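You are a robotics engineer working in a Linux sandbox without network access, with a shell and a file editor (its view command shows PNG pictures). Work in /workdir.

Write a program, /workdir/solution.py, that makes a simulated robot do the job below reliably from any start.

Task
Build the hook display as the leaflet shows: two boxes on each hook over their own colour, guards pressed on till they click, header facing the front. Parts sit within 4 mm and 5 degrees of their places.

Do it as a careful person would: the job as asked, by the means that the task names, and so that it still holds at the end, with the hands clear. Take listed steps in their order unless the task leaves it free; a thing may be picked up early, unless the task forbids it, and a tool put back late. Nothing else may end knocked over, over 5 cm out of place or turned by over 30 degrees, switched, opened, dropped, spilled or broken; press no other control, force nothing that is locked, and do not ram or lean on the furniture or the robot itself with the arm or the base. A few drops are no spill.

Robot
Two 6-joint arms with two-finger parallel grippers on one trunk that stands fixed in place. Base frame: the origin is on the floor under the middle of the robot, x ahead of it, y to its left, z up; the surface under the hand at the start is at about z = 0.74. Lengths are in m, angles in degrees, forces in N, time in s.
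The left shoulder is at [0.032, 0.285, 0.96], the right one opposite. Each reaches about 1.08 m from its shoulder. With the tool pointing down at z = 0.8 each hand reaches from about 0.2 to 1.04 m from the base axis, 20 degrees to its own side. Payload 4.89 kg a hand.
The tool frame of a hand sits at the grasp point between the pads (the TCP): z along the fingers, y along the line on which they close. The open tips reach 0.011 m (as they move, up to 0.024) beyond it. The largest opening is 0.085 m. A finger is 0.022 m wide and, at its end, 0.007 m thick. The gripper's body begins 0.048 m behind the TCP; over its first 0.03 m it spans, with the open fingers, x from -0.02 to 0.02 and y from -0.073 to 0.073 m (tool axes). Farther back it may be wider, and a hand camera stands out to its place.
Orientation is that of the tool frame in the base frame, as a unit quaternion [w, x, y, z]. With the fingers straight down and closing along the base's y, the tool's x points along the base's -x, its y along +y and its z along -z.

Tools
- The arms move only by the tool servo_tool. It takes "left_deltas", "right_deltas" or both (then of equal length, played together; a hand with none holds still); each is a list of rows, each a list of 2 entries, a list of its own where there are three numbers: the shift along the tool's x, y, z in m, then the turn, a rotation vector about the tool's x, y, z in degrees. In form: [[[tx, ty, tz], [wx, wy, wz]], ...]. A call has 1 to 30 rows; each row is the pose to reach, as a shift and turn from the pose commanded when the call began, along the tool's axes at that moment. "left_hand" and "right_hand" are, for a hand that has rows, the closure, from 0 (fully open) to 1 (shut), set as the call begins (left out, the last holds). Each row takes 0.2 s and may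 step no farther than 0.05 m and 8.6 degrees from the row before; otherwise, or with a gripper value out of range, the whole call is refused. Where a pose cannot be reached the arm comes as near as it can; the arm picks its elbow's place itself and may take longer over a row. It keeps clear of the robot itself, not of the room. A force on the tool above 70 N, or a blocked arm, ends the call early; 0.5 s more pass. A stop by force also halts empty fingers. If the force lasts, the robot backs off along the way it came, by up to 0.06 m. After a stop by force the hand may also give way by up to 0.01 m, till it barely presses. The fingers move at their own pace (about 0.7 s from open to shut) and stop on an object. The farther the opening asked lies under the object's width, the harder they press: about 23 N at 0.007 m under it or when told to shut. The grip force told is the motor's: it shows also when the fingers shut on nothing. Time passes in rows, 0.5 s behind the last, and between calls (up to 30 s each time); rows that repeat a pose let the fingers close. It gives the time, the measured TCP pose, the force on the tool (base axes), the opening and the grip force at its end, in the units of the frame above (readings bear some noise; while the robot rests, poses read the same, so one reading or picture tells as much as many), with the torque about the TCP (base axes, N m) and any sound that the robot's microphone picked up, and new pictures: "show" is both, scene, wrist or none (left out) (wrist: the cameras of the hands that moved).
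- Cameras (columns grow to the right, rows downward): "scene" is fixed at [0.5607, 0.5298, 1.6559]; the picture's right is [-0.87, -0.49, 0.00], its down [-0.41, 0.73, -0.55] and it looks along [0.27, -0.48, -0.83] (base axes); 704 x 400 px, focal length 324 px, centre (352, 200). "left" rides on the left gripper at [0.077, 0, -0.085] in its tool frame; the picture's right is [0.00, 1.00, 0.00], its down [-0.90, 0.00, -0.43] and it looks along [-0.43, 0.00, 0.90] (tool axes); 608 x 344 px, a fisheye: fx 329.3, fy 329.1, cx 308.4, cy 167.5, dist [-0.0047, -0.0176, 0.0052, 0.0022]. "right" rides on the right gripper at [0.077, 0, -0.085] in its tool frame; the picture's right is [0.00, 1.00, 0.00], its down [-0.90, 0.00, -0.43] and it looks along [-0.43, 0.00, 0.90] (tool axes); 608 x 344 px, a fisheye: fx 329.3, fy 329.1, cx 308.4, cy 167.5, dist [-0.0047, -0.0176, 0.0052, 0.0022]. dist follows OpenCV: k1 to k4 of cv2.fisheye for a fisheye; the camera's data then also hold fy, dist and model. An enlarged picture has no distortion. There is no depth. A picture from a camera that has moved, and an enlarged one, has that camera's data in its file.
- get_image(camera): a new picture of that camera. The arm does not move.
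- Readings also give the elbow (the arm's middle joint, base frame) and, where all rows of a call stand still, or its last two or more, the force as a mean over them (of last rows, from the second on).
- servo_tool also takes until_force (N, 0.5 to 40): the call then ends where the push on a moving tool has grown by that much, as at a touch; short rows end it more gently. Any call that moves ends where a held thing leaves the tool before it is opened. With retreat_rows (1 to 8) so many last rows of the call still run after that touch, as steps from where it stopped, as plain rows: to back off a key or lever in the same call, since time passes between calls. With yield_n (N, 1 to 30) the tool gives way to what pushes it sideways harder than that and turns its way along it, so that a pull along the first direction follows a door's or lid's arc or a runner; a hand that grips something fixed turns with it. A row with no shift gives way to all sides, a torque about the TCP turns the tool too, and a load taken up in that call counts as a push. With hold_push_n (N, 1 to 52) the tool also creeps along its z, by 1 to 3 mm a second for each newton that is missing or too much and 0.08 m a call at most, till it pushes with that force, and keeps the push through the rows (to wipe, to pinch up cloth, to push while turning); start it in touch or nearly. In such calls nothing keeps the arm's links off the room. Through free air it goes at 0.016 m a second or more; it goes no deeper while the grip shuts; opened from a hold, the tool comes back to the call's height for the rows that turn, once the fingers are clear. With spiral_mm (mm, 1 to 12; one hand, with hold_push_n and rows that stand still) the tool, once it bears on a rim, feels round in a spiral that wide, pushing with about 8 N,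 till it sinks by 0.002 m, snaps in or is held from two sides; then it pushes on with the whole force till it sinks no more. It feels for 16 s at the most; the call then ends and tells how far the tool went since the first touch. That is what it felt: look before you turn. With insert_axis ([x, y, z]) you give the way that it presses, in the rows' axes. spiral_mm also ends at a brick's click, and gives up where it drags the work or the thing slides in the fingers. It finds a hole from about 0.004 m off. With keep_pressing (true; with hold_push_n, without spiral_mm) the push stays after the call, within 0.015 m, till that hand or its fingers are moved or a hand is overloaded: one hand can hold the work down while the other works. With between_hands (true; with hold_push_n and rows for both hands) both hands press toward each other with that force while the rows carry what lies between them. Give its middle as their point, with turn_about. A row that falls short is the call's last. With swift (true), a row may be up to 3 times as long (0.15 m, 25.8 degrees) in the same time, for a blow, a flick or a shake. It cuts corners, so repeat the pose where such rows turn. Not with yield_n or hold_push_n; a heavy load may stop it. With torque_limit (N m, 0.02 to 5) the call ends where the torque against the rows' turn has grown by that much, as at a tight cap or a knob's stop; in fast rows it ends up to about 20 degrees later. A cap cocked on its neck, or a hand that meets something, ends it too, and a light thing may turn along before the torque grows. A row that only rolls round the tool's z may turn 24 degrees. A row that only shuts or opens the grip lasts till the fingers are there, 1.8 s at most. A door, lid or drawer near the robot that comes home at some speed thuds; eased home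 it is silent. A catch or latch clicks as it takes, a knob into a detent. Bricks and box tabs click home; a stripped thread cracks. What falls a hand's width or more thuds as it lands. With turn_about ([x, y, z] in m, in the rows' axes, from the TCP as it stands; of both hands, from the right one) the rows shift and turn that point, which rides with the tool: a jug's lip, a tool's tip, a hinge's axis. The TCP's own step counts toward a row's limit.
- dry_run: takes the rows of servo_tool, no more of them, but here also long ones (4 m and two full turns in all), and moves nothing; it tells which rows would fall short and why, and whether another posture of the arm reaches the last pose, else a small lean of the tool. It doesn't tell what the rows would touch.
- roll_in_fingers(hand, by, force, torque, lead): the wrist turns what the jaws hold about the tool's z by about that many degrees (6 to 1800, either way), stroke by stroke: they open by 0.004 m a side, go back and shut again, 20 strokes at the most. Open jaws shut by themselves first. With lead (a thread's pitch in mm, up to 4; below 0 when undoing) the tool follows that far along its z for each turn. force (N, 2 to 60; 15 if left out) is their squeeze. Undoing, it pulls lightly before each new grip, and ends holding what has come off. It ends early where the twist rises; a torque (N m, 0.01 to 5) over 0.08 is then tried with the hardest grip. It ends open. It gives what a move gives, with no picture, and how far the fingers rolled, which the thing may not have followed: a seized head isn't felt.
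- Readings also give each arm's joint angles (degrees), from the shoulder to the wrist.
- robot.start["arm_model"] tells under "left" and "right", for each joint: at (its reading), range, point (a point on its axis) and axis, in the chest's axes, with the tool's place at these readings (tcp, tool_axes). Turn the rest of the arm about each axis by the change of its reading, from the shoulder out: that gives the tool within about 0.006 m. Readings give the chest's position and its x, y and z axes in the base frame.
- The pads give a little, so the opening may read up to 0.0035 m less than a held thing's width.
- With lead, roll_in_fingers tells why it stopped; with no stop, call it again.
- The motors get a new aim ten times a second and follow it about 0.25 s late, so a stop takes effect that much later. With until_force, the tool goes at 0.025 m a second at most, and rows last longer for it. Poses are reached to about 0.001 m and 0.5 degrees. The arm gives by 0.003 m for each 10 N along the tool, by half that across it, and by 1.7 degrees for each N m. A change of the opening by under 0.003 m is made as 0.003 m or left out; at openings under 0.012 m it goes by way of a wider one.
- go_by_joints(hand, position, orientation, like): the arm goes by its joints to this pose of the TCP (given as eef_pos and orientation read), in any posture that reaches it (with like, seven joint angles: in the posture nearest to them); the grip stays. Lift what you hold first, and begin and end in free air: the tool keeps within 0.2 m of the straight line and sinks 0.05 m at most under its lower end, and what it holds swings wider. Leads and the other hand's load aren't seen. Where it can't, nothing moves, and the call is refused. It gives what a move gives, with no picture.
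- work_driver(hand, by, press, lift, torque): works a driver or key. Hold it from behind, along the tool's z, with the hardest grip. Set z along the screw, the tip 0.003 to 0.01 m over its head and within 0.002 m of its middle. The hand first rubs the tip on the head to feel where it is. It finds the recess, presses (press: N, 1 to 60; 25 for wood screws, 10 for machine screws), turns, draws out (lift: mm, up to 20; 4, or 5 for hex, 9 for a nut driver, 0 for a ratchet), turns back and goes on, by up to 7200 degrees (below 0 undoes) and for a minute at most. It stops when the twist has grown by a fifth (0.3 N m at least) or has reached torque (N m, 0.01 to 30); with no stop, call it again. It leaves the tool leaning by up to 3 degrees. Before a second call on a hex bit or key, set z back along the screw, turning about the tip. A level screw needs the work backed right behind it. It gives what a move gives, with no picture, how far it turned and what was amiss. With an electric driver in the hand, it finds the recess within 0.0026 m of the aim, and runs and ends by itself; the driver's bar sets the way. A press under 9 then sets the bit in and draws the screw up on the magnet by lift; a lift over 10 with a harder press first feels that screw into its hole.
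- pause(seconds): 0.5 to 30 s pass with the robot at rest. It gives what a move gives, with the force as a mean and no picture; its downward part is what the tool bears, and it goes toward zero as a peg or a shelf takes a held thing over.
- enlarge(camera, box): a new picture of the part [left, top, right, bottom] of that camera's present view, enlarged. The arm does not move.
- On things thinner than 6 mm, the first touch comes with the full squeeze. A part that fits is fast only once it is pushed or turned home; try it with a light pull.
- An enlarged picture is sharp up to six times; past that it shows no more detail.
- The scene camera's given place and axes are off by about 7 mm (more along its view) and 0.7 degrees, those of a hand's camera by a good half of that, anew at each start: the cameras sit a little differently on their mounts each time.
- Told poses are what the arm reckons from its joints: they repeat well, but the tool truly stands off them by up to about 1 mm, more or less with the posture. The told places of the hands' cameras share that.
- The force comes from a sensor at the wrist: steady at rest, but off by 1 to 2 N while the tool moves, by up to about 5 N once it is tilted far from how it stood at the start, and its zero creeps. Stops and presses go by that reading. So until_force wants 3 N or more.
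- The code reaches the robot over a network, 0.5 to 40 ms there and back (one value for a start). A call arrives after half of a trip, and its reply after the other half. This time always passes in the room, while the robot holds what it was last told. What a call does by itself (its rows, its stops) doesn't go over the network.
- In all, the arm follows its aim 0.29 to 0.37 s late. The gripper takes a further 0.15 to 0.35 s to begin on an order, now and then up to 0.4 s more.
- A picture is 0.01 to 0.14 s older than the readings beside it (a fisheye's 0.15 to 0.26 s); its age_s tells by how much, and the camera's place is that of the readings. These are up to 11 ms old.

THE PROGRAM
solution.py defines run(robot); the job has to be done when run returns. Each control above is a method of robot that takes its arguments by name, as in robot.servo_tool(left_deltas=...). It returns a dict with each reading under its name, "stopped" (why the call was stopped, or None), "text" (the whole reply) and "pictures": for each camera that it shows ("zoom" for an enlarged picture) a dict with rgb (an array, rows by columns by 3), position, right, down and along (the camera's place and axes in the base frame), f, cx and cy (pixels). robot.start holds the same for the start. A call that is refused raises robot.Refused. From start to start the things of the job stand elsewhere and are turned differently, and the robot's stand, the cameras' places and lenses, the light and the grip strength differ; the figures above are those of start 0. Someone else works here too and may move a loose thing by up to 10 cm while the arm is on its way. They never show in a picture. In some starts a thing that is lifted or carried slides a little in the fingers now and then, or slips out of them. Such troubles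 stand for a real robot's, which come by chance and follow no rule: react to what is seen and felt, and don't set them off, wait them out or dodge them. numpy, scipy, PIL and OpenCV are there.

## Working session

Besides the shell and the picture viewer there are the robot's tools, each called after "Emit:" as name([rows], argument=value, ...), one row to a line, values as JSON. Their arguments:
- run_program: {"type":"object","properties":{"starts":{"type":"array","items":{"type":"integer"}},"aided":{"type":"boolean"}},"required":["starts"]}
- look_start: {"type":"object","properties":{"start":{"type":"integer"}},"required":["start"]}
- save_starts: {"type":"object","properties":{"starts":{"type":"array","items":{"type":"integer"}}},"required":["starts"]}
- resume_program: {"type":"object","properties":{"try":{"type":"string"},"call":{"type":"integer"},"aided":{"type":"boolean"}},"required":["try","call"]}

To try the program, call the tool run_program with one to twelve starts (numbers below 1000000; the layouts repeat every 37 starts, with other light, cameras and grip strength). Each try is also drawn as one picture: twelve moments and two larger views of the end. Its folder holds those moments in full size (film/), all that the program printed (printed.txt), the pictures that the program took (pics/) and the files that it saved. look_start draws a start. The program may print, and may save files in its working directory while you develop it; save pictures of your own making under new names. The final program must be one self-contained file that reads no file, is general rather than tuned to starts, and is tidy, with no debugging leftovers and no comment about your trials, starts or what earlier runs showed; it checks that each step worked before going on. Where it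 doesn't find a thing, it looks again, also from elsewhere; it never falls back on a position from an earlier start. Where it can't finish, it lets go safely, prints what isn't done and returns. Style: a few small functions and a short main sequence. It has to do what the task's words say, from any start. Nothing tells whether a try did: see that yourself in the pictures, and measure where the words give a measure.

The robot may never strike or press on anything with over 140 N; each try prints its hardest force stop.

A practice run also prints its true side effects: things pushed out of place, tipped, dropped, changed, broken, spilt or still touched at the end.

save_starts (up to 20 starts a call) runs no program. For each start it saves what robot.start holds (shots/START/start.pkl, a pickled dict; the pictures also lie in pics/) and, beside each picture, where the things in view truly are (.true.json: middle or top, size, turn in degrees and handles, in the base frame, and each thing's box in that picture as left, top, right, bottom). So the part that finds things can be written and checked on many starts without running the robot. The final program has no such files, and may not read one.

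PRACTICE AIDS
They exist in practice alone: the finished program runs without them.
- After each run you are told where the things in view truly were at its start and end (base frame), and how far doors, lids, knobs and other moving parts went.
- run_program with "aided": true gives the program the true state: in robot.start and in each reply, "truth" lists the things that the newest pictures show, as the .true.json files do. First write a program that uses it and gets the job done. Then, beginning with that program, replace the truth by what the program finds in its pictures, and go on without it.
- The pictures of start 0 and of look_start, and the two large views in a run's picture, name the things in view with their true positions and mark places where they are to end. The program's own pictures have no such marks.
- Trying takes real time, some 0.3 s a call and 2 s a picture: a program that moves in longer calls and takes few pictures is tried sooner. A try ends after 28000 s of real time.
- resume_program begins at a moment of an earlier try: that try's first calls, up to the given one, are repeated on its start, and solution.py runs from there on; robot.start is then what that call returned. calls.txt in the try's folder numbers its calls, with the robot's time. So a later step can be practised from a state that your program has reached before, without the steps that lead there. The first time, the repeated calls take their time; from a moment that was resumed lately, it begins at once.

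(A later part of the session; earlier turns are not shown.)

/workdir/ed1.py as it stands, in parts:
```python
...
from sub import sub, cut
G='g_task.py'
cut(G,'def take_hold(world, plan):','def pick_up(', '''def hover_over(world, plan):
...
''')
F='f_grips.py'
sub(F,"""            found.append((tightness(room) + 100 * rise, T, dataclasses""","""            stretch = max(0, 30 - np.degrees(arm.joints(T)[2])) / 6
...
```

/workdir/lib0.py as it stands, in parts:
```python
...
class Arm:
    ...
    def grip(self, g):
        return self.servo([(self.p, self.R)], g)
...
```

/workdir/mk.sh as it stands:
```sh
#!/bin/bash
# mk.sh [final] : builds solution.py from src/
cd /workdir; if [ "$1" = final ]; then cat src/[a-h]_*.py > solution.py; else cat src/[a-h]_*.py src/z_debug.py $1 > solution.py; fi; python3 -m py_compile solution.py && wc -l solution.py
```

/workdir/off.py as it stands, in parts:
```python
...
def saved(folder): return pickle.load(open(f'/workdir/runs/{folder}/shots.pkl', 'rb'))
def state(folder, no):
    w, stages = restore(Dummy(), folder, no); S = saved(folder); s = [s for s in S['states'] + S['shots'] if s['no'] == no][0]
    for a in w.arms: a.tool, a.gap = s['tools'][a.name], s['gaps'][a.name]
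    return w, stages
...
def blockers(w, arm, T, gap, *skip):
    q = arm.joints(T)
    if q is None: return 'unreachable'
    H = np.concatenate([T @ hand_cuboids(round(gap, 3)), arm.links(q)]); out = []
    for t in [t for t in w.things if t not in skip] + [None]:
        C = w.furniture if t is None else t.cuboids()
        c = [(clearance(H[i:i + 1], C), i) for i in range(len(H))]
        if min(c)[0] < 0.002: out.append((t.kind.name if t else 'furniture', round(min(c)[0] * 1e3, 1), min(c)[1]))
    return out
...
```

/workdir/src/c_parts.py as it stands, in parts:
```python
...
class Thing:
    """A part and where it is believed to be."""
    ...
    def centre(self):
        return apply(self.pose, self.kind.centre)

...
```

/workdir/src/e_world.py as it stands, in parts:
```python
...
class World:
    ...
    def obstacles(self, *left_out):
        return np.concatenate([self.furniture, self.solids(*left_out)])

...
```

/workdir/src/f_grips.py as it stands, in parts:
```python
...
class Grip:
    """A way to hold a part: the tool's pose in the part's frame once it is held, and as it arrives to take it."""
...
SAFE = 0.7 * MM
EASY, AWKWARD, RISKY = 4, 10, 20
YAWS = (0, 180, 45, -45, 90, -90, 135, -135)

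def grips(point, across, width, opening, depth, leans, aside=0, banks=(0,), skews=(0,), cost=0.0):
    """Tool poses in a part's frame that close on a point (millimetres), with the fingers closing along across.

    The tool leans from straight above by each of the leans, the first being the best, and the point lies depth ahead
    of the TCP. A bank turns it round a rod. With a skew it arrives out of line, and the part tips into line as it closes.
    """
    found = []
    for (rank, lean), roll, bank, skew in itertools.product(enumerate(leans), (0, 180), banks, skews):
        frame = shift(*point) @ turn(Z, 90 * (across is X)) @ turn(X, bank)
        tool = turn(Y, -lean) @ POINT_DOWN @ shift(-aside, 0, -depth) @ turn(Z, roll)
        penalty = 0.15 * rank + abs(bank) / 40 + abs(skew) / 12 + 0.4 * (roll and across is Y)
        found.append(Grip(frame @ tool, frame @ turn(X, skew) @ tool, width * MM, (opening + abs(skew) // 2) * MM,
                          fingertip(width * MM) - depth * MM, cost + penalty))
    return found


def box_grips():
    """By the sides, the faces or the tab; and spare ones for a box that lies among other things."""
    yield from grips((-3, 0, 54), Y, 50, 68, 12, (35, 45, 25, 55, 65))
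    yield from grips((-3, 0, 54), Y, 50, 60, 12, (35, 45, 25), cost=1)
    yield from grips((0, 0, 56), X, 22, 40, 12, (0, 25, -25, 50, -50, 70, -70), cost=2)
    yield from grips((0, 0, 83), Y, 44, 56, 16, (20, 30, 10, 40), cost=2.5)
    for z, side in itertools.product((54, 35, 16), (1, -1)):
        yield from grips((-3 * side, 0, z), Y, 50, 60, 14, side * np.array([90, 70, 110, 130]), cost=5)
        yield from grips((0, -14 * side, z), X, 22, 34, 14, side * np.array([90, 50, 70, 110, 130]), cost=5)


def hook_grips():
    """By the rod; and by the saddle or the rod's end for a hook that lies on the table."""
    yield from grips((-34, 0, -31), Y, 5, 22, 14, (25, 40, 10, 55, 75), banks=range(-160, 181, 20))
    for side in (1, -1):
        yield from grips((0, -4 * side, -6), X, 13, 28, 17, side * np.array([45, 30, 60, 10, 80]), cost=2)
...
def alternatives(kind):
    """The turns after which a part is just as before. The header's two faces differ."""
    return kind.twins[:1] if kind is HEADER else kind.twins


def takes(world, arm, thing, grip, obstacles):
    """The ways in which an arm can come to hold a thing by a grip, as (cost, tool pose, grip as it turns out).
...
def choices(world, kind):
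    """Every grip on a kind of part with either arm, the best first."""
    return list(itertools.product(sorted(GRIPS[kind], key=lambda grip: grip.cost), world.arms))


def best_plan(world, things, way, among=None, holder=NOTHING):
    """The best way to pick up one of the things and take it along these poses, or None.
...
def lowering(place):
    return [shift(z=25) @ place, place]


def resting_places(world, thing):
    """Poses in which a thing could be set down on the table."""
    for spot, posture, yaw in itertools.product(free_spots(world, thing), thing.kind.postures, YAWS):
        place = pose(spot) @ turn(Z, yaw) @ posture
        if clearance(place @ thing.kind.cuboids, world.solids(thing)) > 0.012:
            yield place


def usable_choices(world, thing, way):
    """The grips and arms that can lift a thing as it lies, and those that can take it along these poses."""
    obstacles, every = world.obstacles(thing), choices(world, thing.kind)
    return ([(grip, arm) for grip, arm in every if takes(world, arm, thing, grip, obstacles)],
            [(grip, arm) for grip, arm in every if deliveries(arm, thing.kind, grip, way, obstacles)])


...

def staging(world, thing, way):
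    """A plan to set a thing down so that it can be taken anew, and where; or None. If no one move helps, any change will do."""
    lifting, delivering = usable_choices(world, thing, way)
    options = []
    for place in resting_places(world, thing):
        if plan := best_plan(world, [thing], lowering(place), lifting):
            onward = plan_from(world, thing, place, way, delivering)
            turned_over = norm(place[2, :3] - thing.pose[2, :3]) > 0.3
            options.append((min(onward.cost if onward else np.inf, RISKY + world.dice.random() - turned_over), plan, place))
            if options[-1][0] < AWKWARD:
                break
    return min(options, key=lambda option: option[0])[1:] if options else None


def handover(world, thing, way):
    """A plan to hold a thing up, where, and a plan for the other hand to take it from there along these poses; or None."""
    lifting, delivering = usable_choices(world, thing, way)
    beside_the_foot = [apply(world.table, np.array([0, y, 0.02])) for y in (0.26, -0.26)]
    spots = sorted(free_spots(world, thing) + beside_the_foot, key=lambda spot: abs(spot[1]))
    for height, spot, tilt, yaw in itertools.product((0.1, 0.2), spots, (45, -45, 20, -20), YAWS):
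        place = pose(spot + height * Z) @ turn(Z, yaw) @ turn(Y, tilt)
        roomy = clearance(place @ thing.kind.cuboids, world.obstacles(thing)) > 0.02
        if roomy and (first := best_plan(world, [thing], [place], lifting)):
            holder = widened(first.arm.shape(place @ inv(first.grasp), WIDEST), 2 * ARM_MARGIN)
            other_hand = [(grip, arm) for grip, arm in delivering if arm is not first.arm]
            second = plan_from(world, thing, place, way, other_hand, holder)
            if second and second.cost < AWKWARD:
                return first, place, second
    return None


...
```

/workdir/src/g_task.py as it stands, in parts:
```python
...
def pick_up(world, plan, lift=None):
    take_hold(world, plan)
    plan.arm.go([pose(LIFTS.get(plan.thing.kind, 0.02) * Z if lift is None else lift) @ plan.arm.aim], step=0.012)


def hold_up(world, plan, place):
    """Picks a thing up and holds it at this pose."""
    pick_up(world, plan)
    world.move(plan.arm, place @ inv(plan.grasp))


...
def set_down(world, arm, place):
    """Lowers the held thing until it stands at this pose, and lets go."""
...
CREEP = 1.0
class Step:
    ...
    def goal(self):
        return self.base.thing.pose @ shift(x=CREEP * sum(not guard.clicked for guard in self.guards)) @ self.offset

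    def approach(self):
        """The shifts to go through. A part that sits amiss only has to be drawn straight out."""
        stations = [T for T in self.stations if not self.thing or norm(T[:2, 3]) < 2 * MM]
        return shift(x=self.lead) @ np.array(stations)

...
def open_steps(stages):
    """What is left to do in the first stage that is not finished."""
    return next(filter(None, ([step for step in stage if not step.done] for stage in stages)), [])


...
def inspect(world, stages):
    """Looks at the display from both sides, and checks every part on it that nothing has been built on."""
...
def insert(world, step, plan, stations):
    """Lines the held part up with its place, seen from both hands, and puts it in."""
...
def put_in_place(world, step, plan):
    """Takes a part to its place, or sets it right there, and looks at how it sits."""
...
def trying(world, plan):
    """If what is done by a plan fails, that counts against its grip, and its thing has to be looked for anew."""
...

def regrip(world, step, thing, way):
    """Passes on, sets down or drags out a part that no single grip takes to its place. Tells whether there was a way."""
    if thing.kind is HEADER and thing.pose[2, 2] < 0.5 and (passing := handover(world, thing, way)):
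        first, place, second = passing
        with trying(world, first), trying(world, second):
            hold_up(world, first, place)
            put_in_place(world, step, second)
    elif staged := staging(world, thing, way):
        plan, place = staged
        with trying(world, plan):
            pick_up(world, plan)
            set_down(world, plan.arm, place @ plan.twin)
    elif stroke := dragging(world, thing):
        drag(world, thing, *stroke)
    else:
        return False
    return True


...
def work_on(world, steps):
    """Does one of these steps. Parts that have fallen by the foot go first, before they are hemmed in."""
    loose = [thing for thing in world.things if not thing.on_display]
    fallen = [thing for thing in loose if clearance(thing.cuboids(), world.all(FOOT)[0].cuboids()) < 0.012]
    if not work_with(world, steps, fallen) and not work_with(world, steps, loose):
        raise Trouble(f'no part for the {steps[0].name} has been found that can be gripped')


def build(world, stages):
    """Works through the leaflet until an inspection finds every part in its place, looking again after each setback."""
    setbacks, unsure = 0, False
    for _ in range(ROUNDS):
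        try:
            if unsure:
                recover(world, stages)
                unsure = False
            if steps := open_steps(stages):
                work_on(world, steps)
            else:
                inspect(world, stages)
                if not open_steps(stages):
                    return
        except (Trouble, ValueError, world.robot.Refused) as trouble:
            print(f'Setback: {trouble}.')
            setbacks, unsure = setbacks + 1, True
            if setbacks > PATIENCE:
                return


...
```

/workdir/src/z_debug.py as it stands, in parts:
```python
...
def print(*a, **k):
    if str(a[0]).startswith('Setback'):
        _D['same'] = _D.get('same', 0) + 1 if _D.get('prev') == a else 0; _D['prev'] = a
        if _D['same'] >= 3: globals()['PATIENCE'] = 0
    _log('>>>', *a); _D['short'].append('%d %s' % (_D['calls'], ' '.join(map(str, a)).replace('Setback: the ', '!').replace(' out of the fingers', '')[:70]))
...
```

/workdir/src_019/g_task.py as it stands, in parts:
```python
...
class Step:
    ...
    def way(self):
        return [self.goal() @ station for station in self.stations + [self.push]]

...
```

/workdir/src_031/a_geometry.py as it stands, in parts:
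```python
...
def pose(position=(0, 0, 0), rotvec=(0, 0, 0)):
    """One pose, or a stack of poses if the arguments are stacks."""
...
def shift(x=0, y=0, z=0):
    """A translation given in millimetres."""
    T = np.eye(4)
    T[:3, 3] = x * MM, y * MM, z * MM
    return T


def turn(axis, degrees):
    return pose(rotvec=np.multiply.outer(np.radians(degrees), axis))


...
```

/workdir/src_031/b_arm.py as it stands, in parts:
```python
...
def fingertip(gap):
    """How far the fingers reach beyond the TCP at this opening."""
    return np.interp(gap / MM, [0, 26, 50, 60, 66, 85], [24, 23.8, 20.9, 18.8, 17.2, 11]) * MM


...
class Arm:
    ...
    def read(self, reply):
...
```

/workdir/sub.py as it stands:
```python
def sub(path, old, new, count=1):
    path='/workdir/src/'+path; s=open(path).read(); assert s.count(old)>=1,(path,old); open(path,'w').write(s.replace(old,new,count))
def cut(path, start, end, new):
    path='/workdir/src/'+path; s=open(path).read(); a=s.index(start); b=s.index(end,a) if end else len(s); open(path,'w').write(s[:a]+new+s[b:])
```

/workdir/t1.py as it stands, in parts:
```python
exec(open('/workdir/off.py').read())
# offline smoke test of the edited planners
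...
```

View /workdir/runs/032_start20/film.png

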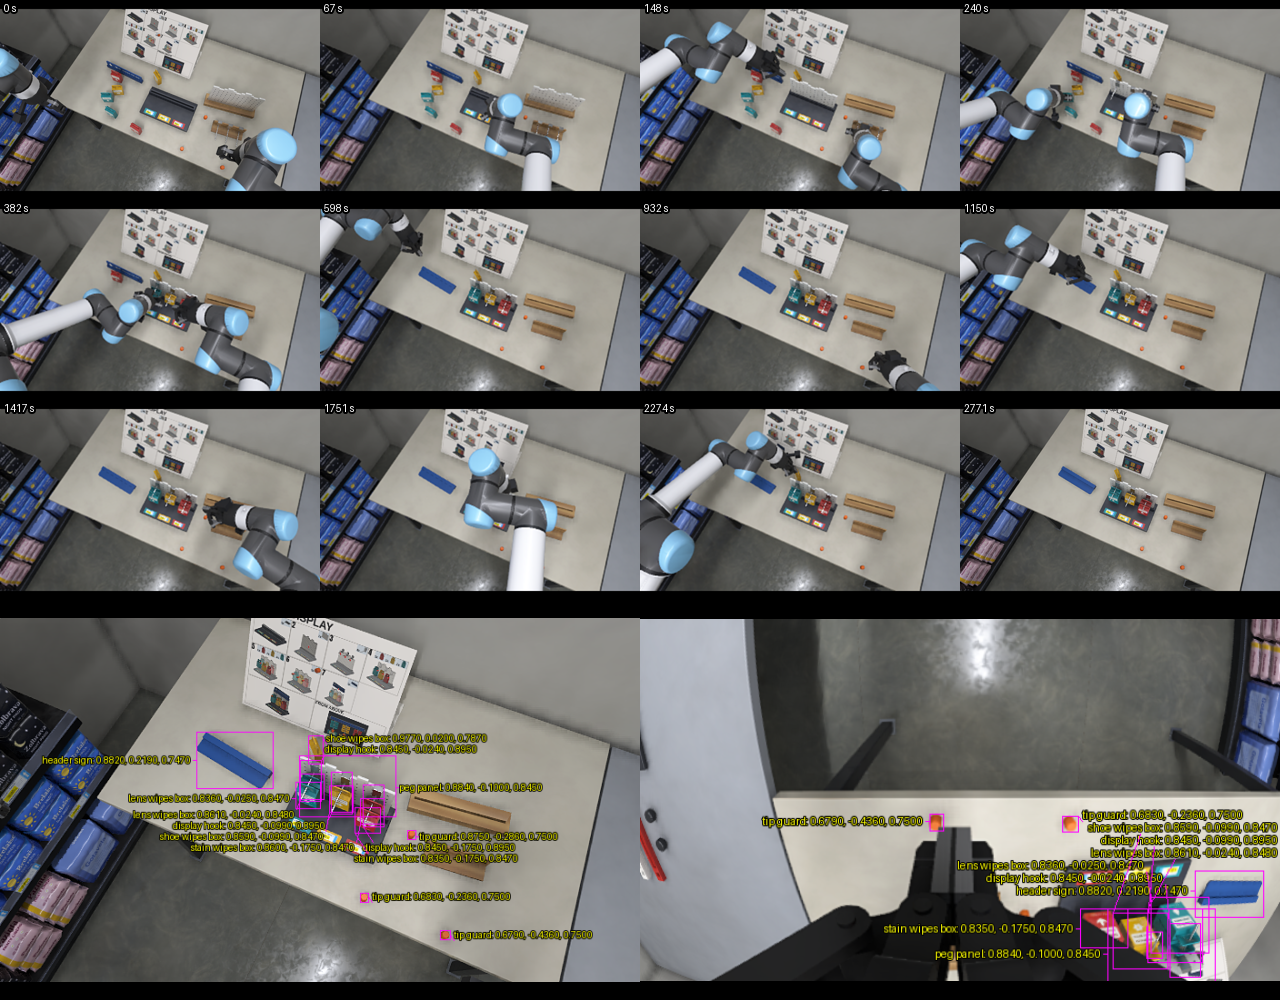

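```bash
cd /workdir && ls runs/032_start20 shots | head -40; head -30 runs/032_start22/printed.txt; python3 - <<'E'
import json,glob
for f in sorted(glob.glob('/workdir/shots/0/*.true.json')+glob.glob('/workdir/shots/0/pics/*.true.json'))[:1]: print(f, open(f).read()[:600])
E
```

```text
runs/032_start20:
calls.txt
film
film.png
pics
printed.txt
solution.py

shots:
0
1
10
11
12
13
14
15
16
17
18
19
2
3
4
5
6
7
8
9
The panel met resistance; lining it up again.
The display is built.
/workdir/shots/0/pics/000_left.true.json {"time_s": 0.0, "things": [{"name": "peg panel", "centre": [0.981, -0.313, 0.835], "size": [0.228, 0.006, 0.179], "yaw": -74.0, "tilt": 0, "foot_top_z": [0.746, 0.925], "box": [17, 279, 140, 386]}, {"name": "header sign", "centre": [0.943, -0.042, 0.768], "size": [0.22, 0.018, 0.056], "yaw": 101.0, "tilt": 0, "foot_top_z": [0.74, 0.796], "box": [188, 296, 249, 333]}, {"name": "display hook", "centre": [0.772, -0.291, 0.779], "size": [0.02, 0.039, 0.091], "yaw": -76.0, "tilt": 91, "foot_top_z": [0.759, 0.799], "box": [46, 214, 74, 266]}, {"name": "lens wipes box", "centre": [0.739, 0.234, 0.787
```

```bash
cd /workdir && cp solution.py final_032.py && cat > dS.py <<'E'
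PATIENCE = 1
E
./mk.sh dS.py
```

```text
2052 solution.py
```

Emit:
run_program(starts=[20,23], aided=true)

```text
start 20: the program ran to its end; ended at 743 s after 347 calls; force stops 0; side effects: none; picture: runs/033_start20/film.png
truly, at the start (base frame, m): peg panel middle [0.98, -0.375, 0.835], turned -83.0 degrees; header sign middle [0.937, 0.198, 0.768], turned -94.0 degrees; display hook middle [0.824, -0.358, 0.779], turned -84.0 degrees; lens wipes box middle [0.703, 0.147, 0.787], turned -97.0 degrees; lens wipes box middle [0.766, 0.203, 0.787], turned -67.0 degrees; display hook middle [0.829, -0.408, 0.779], turned -84.0 degrees; shoe wipes box middle [0.822, 0.173, 0.787], turned 118.0 degrees; shoe wipes box middle [0.97, 0.018, 0.787], turned -128.0 degrees; display hook middle [0.834, -0.458, 0.779], turned -84.0 degrees; stain wipes box middle [0.678, -0.001, 0.787], turned -99.0 degrees; stain wipes box middle [0.889, 0.215, 0.787], turned -88.0 degrees; tip guard middle [0.683, -0.236, 0.75], turned -67.0 degrees; tip guard middle [0.875, -0.286, 0.75], turned -66.0 degrees; tip guard middle [0.679, -0.436, 0.75], turned -104.0 degrees; hook rest middle [0.857, -0.405, 0.768], turned -84.0 degrees; panel holder middle [0.98, -0.375, 0.753], turned -83.0 degrees
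truly, at the end (base frame, m): peg panel middle [0.884, -0.1, 0.845], turned -90.0 degrees; header sign middle [0.884, 0.215, 0.747], turned -98.0 degrees; display hook middle [0.845, -0.024, 0.895], turned -90.0 degrees; lens wipes box middle [0.836, -0.024, 0.847], turned -90.0 degrees; lens wipes box middle [0.86, -0.024, 0.847], turned -90.0 degrees; display hook middle [0.845, -0.1, 0.895], turned -90.0 degrees; shoe wipes box middle [0.86, -0.1, 0.848], turned 90.0 degrees; shoe wipes box middle [0.971, 0.018, 0.787], turned -130.0 degrees; display hook middle [0.845, -0.177, 0.895], turned -90.0 degrees; stain wipes box middle [0.86, -0.177, 0.848], turned -90.0 degrees; stain wipes box middle [0.832, -0.177, 0.847], turned -90.0 degrees; tip guard middle [0.683, -0.236, 0.75], turned -67.0 degrees; tip guard middle [0.875, -0.286, 0.75], turned -66.0 degrees; tip guard middle [0.679, -0.436, 0.75], turned -104.0 degrees; night pad pack middle [0.65, 0.812, 1.117], turned 1.0 degrees
TRUE panel 1.1; hook 2.1; box 3 3 3 3 27 -1 27.0; guard 278.1; header 374.2
211 drag yellow box left [ 0 57  0] | 243 !yellow box did not come along. | 267 amiss rear red box [-2.9 -0.3  0.7] 1.3 | 267 amiss rear yellow box [-2.7 -0.1  0.7] 0.6 | 307 drag yellow box left [ 0 86  0] | 340 !yellow box did not come along. | 344 Not done: front yellow box, guard over teal, guard over yellow, guard  ...  | real 814 s

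start 23: the program ran to its end; ended at 656 s after 304 calls; force stops 0; side effects: none; picture: runs/033_start23/film.png
truly, at the start (base frame, m): peg panel middle [1.054, -0.413, 0.835], turned -102.0 degrees; header sign middle [0.947, 0.225, 0.768], turned 101.0 degrees; display hook middle [0.904, -0.37, 0.779], turned -114.0 degrees; lens wipes box middle [0.781, 0.151, 0.787], turned 90.0 degrees; lens wipes box middle [0.856, 0.221, 0.787], turned -78.0 degrees; display hook middle [0.883, -0.416, 0.779], turned -114.0 degrees; shoe wipes box middle [0.808, 0.269, 0.787], turned -86.0 degrees; shoe wipes box middle [1.0, -0.087, 0.787], turned -78.0 degrees; display hook middle [0.863, -0.462, 0.779], turned -114.0 degrees; stain wipes box middle [0.72, 0.046, 0.787], turned -112.0 degrees; stain wipes box middle [0.994, 0.057, 0.787], turned -66.0 degrees; tip guard middle [0.728, -0.358, 0.75], turned 39.0 degrees; tip guard middle [0.775, -0.445, 0.75], turned -77.0 degrees; tip guard middle [0.693, -0.451, 0.75], turned -75.0 degrees; hook rest middle [0.909, -0.427, 0.768], turned -114.0 degrees
truly, at the end (base frame, m): peg panel middle [0.884, -0.15, 0.845], turned -90.0 degrees; header sign middle [0.947, 0.225, 0.768], turned 101.0 degrees; display hook middle [0.845, -0.074, 0.895], turned -90.0 degrees; lens wipes box middle [0.86, -0.074, 0.848], turned 90.0 degrees; lens wipes box middle [0.834, -0.074, 0.847], turned -90.0 degrees; display hook middle [0.845, -0.15, 0.895], turned -90.0 degrees; shoe wipes box middle [0.861, -0.15, 0.848], turned -90.0 degrees; shoe wipes box middle [1.047, -0.085, 0.751], turned -88.0 degrees; display hook middle [0.845, -0.225, 0.895], turned -90.0 degrees; stain wipes box middle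 [0.86, -0.225, 0.847], turned -90.0 degrees; stain wipes box middle [0.835, -0.225, 0.847], turned -90.0 degrees; tip guard middle [0.728, -0.358, 0.75], turned 39.0 degrees; tip guard middle [0.775, -0.445, 0.75], turned -77.0 degrees; tip guard middle [0.693, -0.451, 0.75], turned -75.0 degrees; night pad pack middle [0.65, 0.762, 1.117], turned 1.0 degrees; night pad pack middle [0.466, 0.764, 0.85], turned -1.0 degrees
TRUE panel 1.1; hook 2.1; box 3 4 3 1 28 2 28.0; guard 323.0; header 421.0
210 drag yellow box left [-175  236    0] | 242 !yellow box did not come along. | 266 drag yellow box right [ -33 -532    0] | 297 Setback: no part for the front yellow box has been found that can be g | 301 Not done: front yellow box, guard over teal, guard over yellow, guard  ...  | real 685 s
```

```bash
cd /workdir && grep -E "PICK|drag|find header|refit header" runs/033_start20/log.txt | sed -E 's/ +/ /g' | cut -c1-130; cat > t4.py <<'E'
exec(open('/workdir/off.py').read())
for f,no in (('033_start20',211),('033_start23',210)):
    S=saved(f)
    hs=[(s['no'],t['tilt']) for s in S['shots'] for t in s['truth'] or [] if t['name']=='header sign']; print([h for i,h in enumerate(hs) if i==0 or h[1]!=hs[i-1][1] or (i+1<len(hs) and h[1]!=hs[i+1][1])])
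    w,st=state(f,no); b=[t for t in w.things if t.kind.name=='yellow box' and not t.on_display][0]
    print(f,b.centre()*1e3,'leaflet',w.furniture[-1][:3,3]*1e3,norm(w.furniture[-1][:3,:3],axis=0)*1e3)
    step=st[3][1]; way=[*(step.goal() @ step.approach()[:-1]), step.goal()]
    L,D=usable_choices(w,b,way); print('lift',len(L),'deliver',len(D))
    for i,g in enumerate(GRIPS[b.kind][:40]):
        for k,tw in enumerate(b.kind.twins):
            T=b.pose@tw@g.taken; r=[blockers(w,a,T,g.opening,b) for a in w.arms]
            if r!=['unreachable']*2 and T[2,2]<-0.2: print('  ',i,k,str(r).replace('np.float64','').replace('unreachable','-'))
E
python3 t4.py | cut -c1-170
```

```text
 19 41s find header [([939, 196, 768], 'E [ 2.7 -1. 0. ] tilt 0', [0.0, -0.0, 1.0])]
 35 96s PICK panel right grip 0 cost 0.5 [ 979.2 -374.9 836.9]
 55 140s PICK hook right grip 8 cost 1.0 [ 824. -357.7 779.9]
 75 176s PICK hook right grip 8 cost 0.8 [ 828.8 -407.6 780.4]
 94 206s PICK hook right grip 8 cost 0.8 [ 833.6 -457.3 780.6]
113 236s PICK teal box left grip 0 cost 1.8 [766.2 202.4 787. ]
132 269s PICK yellow box left grip 1 cost 2.9 [822.9 172.6 787. ]
152 308s PICK red box right grip 0 cost 2.2 [677.6 -0.8 787. ]
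173 354s PICK teal box left grip 8 cost 2.3 [703.7 147. 787. ]
192 386s PICK red box left grip 6 cost 3.5 [889.6 214.7 787. ]
211 421s >>> drag yellow box left [ 0 57 0]
257 538s refit header [246, 248, 250, 253, 255, 257] q 0.14 FAILED [0. 0. 0.] [-0. 0. 0.] E [ 53.8 -17.5 21. ] tilt 100
267 564s find header [([884, 214, 747], 'E [ 0.7 -0.2 0. ] tilt 100', [-1.0, 0.0, -0.2])]
277 598s find header [([883, 215, 747], 'E [-0. 0. 0.] tilt 100', [-1.0, -0.0, -0.2])]
307 647s >>> drag yellow box left [ 0 86 0]
[(4, 0), (211, 0), (221, 100)]
033_start20 [970.   17.5 787. ] leaflet [1142.2   72.6  870. ] [ 16.5 230.  165. ]
lift 0 deliver 52
   0 1 [[('panel', (-19.6), 11), ('teal box', (0.1), 11)], '-']
   1 1 [[('panel', (-19.6), 5), ('teal box', (0.1), 5)], '-']
   2 1 [[('panel', (-19.6), 11), ('teal box', (-0.3), 11)], '-']
   3 1 [[('panel', (-19.6), 5), ('teal box', (-0.3), 5)], '-']
   4 1 [[('panel', (-10.6), 11)], '-']
   5 1 [[('panel', (-10.6), 5)], '-']
   6 1 [[('panel', (-19.6), 11), ('teal box', (-0.6), 11)], '-']
   7 1 [[('panel', (-19.6), 5), ('teal box', (-0.6), 5)], '-']
   8 1 [[('panel', (-19.6), 11), ('teal box', (-0.9), 11)], '-']
   9 1 [[('panel', (-19.6), 5), ('teal box', (-0.9), 5)], '-']
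   10 1 [[('panel', (-19.2), 11), ('teal box', (0.7), 11)], '-']
   11 1 [[('panel', (-19.2), 5), ('teal box', (0.7), 5)], '-']
   12 1 [[('panel', (-19.2), 11), ('teal box', (0.7), 11)], '-']
   13 1 [[('panel', (-19.2), 5), ('teal box', (0.7), 5)], '-']
   14 1 [[('panel', (-9.4), 11)], '-']
   15 1 [[('panel', (-9.4), 5)], '-']
   18 1 ['-', [('panel', (-24.1), 16), ('yellow box', (-9.2), 16), ('hook', (0.3), 16), ('hook', (-6.5), 14)]]
   19 1 ['-', [('panel', (-7.9), 14), ('hook', (-6.5), 14)]]
   20 0 ['-', [('panel', (-7.9), 14), ('hook', (-6.5), 14)]]
   21 0 ['-', [('panel', (-24.1), 16), ('yellow box', (-9.2), 16), ('hook', (0.3), 16), ('hook', (-6.5), 14)]]
   22 1 ['-', [('foot', (-3.6), 16), ('panel', (-44.6), 14), ('teal box', (-9.6), 5), ('yellow box', (-18.7), 18), ('red box', (-2.1), 22), ('red box', (-19.2), 21), ('ho
   23 1 ['-', [('panel', (-44.6), 14), ('teal box', (-9.6), 11), ('yellow box', (-18.7), 18), ('red box', (-2.1), 22), ('red box', (-19.2), 21), ('hook', (-21.2), 18), ('
   24 0 ['-', [('panel', (-44.6), 14), ('teal box', (-9.6), 11), ('yellow box', (-18.7), 18), ('red box', (-2.1), 22), ('red box', (-19.2), 21), ('hook', (-21.2), 18), ('
   25 0 ['-', [('foot', (-3.6), 16), ('panel', (-44.6), 14), ('teal box', (-9.6), 5), ('yellow box', (-18.7), 18), ('red box', (-2.1), 22), ('red box', (-19.2), 21), ('ho
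   26 1 ['-', [('foot', (-28.6), 22), ('hook rest', (-10.0), 20), ('panel', (-56.9), 14), ('teal box', (-17.8), 5), ('yellow box', (-42.5), 14), ('red box', (-41.3), 18),
   27 1 ['-', [('foot', (-28.6), 22), ('hook rest', (-10.0), 20), ('panel', (-56.9), 14), ('teal box', (-17.8), 11), ('yellow box', (-42.5), 14), ('red box', (-41.3), 18)
   28 0 ['-', [('foot', (-28.6), 22), ('hook rest', (-10.0), 20), ('panel', (-56.9), 14), ('teal box', (-17.8), 11), ('yellow box', (-42.5), 14), ('red box', (-41.3), 18)
   29 0 ['-', [('foot', (-28.6), 22), ('hook rest', (-10.0), 20), ('panel', (-56.9), 14), ('teal box', (-17.8), 5), ('yellow box', (-42.5), 14), ('red box', (-41.3), 18),
   30 1 [[('panel', (-1.0), 11), ('hook', (1.4), 11)], '-']
   31 1 [[('panel', (-1.0), 5), ('hook', (1.4), 5)], '-']
   32 1 [[('panel', (-13.4), 11), ('hook', (1.4), 11)], '-']
   33 1 [[('panel', (-13.4), 5), ('hook', (1.4), 5)], '-']
   36 1 [[('panel', (-18.7), 11)], '-']
   37 1 [[('panel', (-18.7), 5)], '-']
[(4, 0)]
033_start23 [1000.9  -87.4  787. ] leaflet [1187.1    4.7  870. ] [ 16.5 230.  165. ]
lift 0 deliver 44
   0 1 ['-', [('panel', (-21.2), 17), ('teal box', (1.6), 16), ('teal box', (-3.7), 16), ('yellow box', (-15.5), 16), ('hook', (-12.7), 14), ('hook', (-6.2), 20), ('hook'
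   2 1 ['-', [('panel', (-46.1), 14), ('teal box', (-5.1), 18), ('teal box', (-15.8), 14), ('yellow box', (-15.5), 16), ('red box', (-0.9), 21), ('hook', (-13.7), 14), ('
   4 1 ['-', [('panel', (-25.6), 16), ('teal box', (1.8), 16), ('teal box', (-3.6), 16), ('yellow box', (-15.0), 16), ('hook', (1.6), 14)]]
   6 1 ['-', [('foot', (-6.9), 16), ('panel', (-57.9), 14), ('teal box', (-16.1), 14), ('teal box', (-22.6), 14), ('yellow box', (-26.6), 14), ('red box', (-4.2), 20), ('
   8 1 ['-', [('foot', (-10.3), 16), ('panel', (-42.4), 14), ('teal box', (-17.4), 14), ('teal box', (-22.8), 14), ('yellow box', (-34.5), 14), ('hook', (-29.7), 18), ('h
   10 1 ['-', [('panel', (-21.2), 17), ('teal box', (1.6), 16), ('teal box', (-3.7), 16), ('yellow box', (-15.5), 16), ('hook', (-12.7), 14), ('hook', (-6.2), 20), ('hook
   12 1 ['-', [('panel', (-46.1), 14), ('teal box', (-5.1), 18), ('teal box', (-15.8), 14), ('yellow box', (-15.5), 16), ('red box', (-0.9), 21), ('hook', (-13.7), 14), (
   14 1 ['-', [('panel', (-25.6), 16), ('teal box', (1.8), 16), ('teal box', (-3.6), 16), ('yellow box', (-15.0), 16), ('hook', (1.6), 14)]]
   30 1 ['-', [('panel', (-28.8), 16)]]
   32 1 ['-', [('panel', (-21.2), 16), ('teal box', (-3.5), 16), ('yellow box', (-10.6), 16)]]
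   36 1 ['-', [('panel', (-23.7), 14), ('teal box', (1.7), 16), ('teal box', (-3.6), 16), ('yellow box', (-15.5), 16), ('hook', (-7.5), 14), ('hook', (-12.0), 14)]]
```

```bash
cd /workdir && cp -r src src_033 && python3 - <<'E'
import sys; sys.path.insert(0,'/workdir')
from sub import sub, cut
F,G='f_grips.py','g_task.py'
cut(F,"def grips(point,","def box_grips():",'''def grips(point, across, width, opening, depth, leans, aside=0, banks=(0,), skews=(0,), skew_axis=X, cost=0.0):
    """Tool poses in a part's frame that close on a point (millimetres), with the fingers closing along across.

    The tool leans from straight above by each of the leans, the first being the best, and the point lies depth ahead
    of the TCP. A bank turns it round a rod. With a skew it arrives out of line, and the part turns into line as it closes.
    """
    found = []
    for (rank, lean), roll, bank, skew in itertools.product(enumerate(leans), (0, 180), banks, skews):
        frame = shift(*point) @ turn(Z, 90 * (across is X)) @ turn(X, bank)
        tool = turn(Y, -lean) @ POINT_DOWN @ shift(-aside, 0, -depth) @ turn(Z, roll)
        penalty = 0.15 * rank + abs(bank) / 40 + abs(skew) / 12 + 0.4 * (roll and across is Y)
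        found.append(Grip(frame @ tool, frame @ turn(skew_axis, skew) @ tool, width * MM, (opening + abs(skew) // 2) * MM,
                          fingertip(width * MM) - depth * MM, cost + penalty))
    return found


''')
sub(F,"""130]), cost=5)


def hook_grips""","""130]), cost=5)
    yield from grips((-3, 0, 54), Y, 50, 58, 14, (35, 50, 25, 65), skews=(12, -12, 22, -22), skew_axis=Z, cost=5)
    for side in (1, -1):
        yield from grips((0, -12 * side, 56), X, 22, 38, 14, side * np.array([50, 35, 65]),
                         skews=(18, -18, 34, -34), skew_axis=Z, cost=5)


def hook_grips""")
sub(F,"def handover(world, thing, way):",'''def easy_to_grip(world, thing, obstacles):
    return any(grip.cost + cost < HANDY for grip, arm in choices(world, thing.kind) if grip.cost < HANDY
               for cost, _, _ in takes(world, arm, thing, grip, obstacles))


def clearing(world, thing, obstacles):
    """A plan to move a thing, the same way up, to where these obstacles leave an easy grip on it, and where; or None."""
    lifting = [(grip, arm) for grip, arm in choices(world, thing.kind) if takes(world, arm, thing, grip, world.obstacles(thing))]
    for place in resting_places(world, thing):
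        if not turned_over(thing, place) and easy_to_grip(world, Thing(thing.kind, place), obstacles):
            plan = best_plan(world, [thing], lowering(place), lifting)
            if plan and plan.cost < RISKY:
                return plan, place
    return None


def handover(world, thing, way):''')
sub(F,"""            turned_over = norm(place[2, :3] - thing.pose[2, :3]) > 0.3
            options.append((min(onward.cost if onward else np.inf, RISKY + world.dice.random() - turned_over), plan, place))
""","""            any_change = RISKY + world.dice.random() - turned_over(thing, place)
            options.append((min(onward.cost, any_change) if onward else any_change, plan, place))
""")
sub(F,"def staging(world, thing, way):",'''def turned_over(thing, place):
    """Whether a thing would have another side up at this pose."""
    return norm((place @ alternatives(thing.kind))[:, 2, :3] - thing.pose[2, :3], axis=1).min() > 0.3


def staging(world, thing, way):''')
sub(F,"EASY, AWKWARD, RISKY = 4, 10, 20","EASY, HANDY, AWKWARD, RISKY = 4, 6, 10, 20")
sub(G,"""        return self.base.thing.pose @ shift(x=CREEP * sum(not guard.clicked for guard in self.guards)) @ self.offset
""","""        base = self.base.thing.pose if self.base.thing else self.base.goal()
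        return base @ shift(x=CREEP * sum(not guard.clicked for guard in self.guards)) @ self.offset
""")
cut(G,"def regrip(world, step, thing, way):","    elif stroke := dragging",'''def move_aside(world, plan, place):
    with trying(world, plan):
        pick_up(world, plan)
        set_down(world, plan.arm, place @ plan.twin)


def make_room(world, stages):
    """Moves a part aside that the display would hem in by the time its turn comes. Tells whether it did."""
    used, built = [], []
    for stage in stages:
        steps = [step for step in stage if not step.thing]
        parts = [thing for thing in world.things if not thing.on_display and any(thing.kind is step.kind for step in steps)]
        used += parts
        later = np.concatenate([world.obstacles(*used), *built])
        for thing in parts:
            if built and not easy_to_grip(world, thing, later) and (cleared := clearing(world, thing, later)):
                move_aside(world, *cleared)
                return True
        built += [step.goal() @ step.kind.cuboids for step in steps]
    return False


def regrip(world, step, thing, way):
    """Passes on, sets down or drags out a part that no single grip takes to its place. Tells whether there was a way."""
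    if thing.kind is HEADER and thing.pose[2, 2] < 0.5 and (passing := handover(world, thing, way)):
        first, place, second = passing
        with trying(world, first), trying(world, second):
            hold_up(world, first, place)
            put_in_place(world, step, second)
    elif staged := staging(world, thing, way):
        move_aside(world, *staged)
''')
sub(G,"""            if steps := open_steps(stages):
                work_on(world, steps)
            else:
                inspect(world, stages)
                if not open_steps(stages):
                    return
""","""            if not open_steps(stages):
                inspect(world, stages)
                if not open_steps(stages):
                    return
            if not make_room(world, stages):
                work_on(world, open_steps(stages))
""")
E
cat > t5.py <<'E'
exec(open('/workdir/off.py').read())
seen=set()
def move_aside(w,plan,place):
    out.append('%s %s->%s %s c%.1f'%(plan.thing.kind.name,((plan.thing.centre()-w.table[:3,3])[:2]*1e3).astype(int),((place[:3,3]-w.table[:3,3])[:2]*1e3).astype(int),plan.arm.name[0],plan.cost)); plan.thing.pose=place
_cl=clearing
def clearing(w,t,o):
    r=_cl(w,t,o)
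    if not r: out.append('STUCK '+t.kind.name+str(((t.centre()-w.table[:3,3])[:2]*1e3).astype(int)))
    return r
for f in sorted(glob.glob('/workdir/runs/*/shots.pkl'))[::-1]:
    f=f.split('/')[-2]; lay=int(f.split('start')[1])%37
    if lay in seen or f<'019': continue
    try: S=saved(f); no=S['states'][0]['no']; assert no<45; w,st=state(f,no)
    except Exception as e: continue
    seen.add(lay); out=[]; t=time.time()
    for _ in range(4):
        if not make_room(w,st): break
    print(lay,f,out,'%.1fs'%(time.time()-t)); saved.cache_clear()
E
python3 t5.py 2>&1 | cut -c1-220
```

```text
23 033_start23 ['yellow box [155  63]->[ -50 -450] r c1.6'] 0.4s
20 033_start20 ['yellow box [129 122]->[-109 -479] r c6.7'] 0.6s
19 030_start93 [] 0.2s
18 030_start92 [] 0.1s
9 030_start120 [] 0.2s
4 030_start115 [] 0.2s
1 030_start112 [] 0.1s
17 029_start91 [] 0.1s
16 029_start90 [] 0.1s
15 029_start89 [] 0.2s
14 029_start88 [] 0.1s
13 029_start87 [] 0.1s
12 029_start86 [] 0.1s
11 028_start85 [] 0.2s
10 028_start84 [] 0.1s
8 028_start82 [] 0.2s
7 028_start81 [] 0.1s
6 025_start80 [] 0.1s
5 025_start79 [] 0.1s
3 025_start77 [] 0.1s
2 025_start76 [] 0.1s
0 025_start74 [] 0.1s
```

```bash
cd /workdir && ls && cat mk.sh && wc -l src/* && cat lg.sh
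```

```text
__pycache__
bias.py
c1.py
creep.py
dA.py
dP.py
dS.py
dev.py
drop.py
e1.py
e2.py
e3.py
ed1.py
exp.py
exp2.py
exp3.py
exp4.py
fake.py
final_032.py
lg.sh
lib0.py
lying.py
meas.py
mk.sh
mont.py
off.py
pics
plan_dev.py
restore.py
runs
shots
slides.py
solution.py
src
src_015
src_019
src_024
src_025
src_029
src_031
src_033
start0
sub.py
t.py
t1.py
t2.py
t3.py
t4.py
t5.py
t51.py
t52.py
v
#!/bin/bash
# mk.sh [final] : builds solution.py from src/
cd /workdir; if [ "$1" = final ]; then cat src/[a-h]_*.py > solution.py; else cat src/[a-h]_*.py src/z_debug.py $1 > solution.py; fi; python3 -m py_compile solution.py && wc -l solution.py
   122 src/a_geometry.py
   221 src/b_arm.py
   129 src/c_parts.py
   317 src/d_vision.py
   324 src/e_world.py
   305 src/f_grips.py
   546 src/g_task.py
   132 src/z_debug.py
  2096 total
#!/bin/bash
# lg.sh folder : the printed lines, compact
grep '>>>' runs/$1/log.txt | grep -v "was dropped" | awk -v a=${2:-0} -v b=${3:-99999} '$1>=a && $1<=b' | sed -E 's/^ *([0-9]+) +[0-9]+s >>> /\1 /; s/Setback: (the )?/!/; s/ +/ /g; s/ instead of / not /; s/has been found that can be gripped/-/; s/; lining it up again//' | cut -c1-75 | tr '\n' '|' | cut -c1-${4:-2500}; echo
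```

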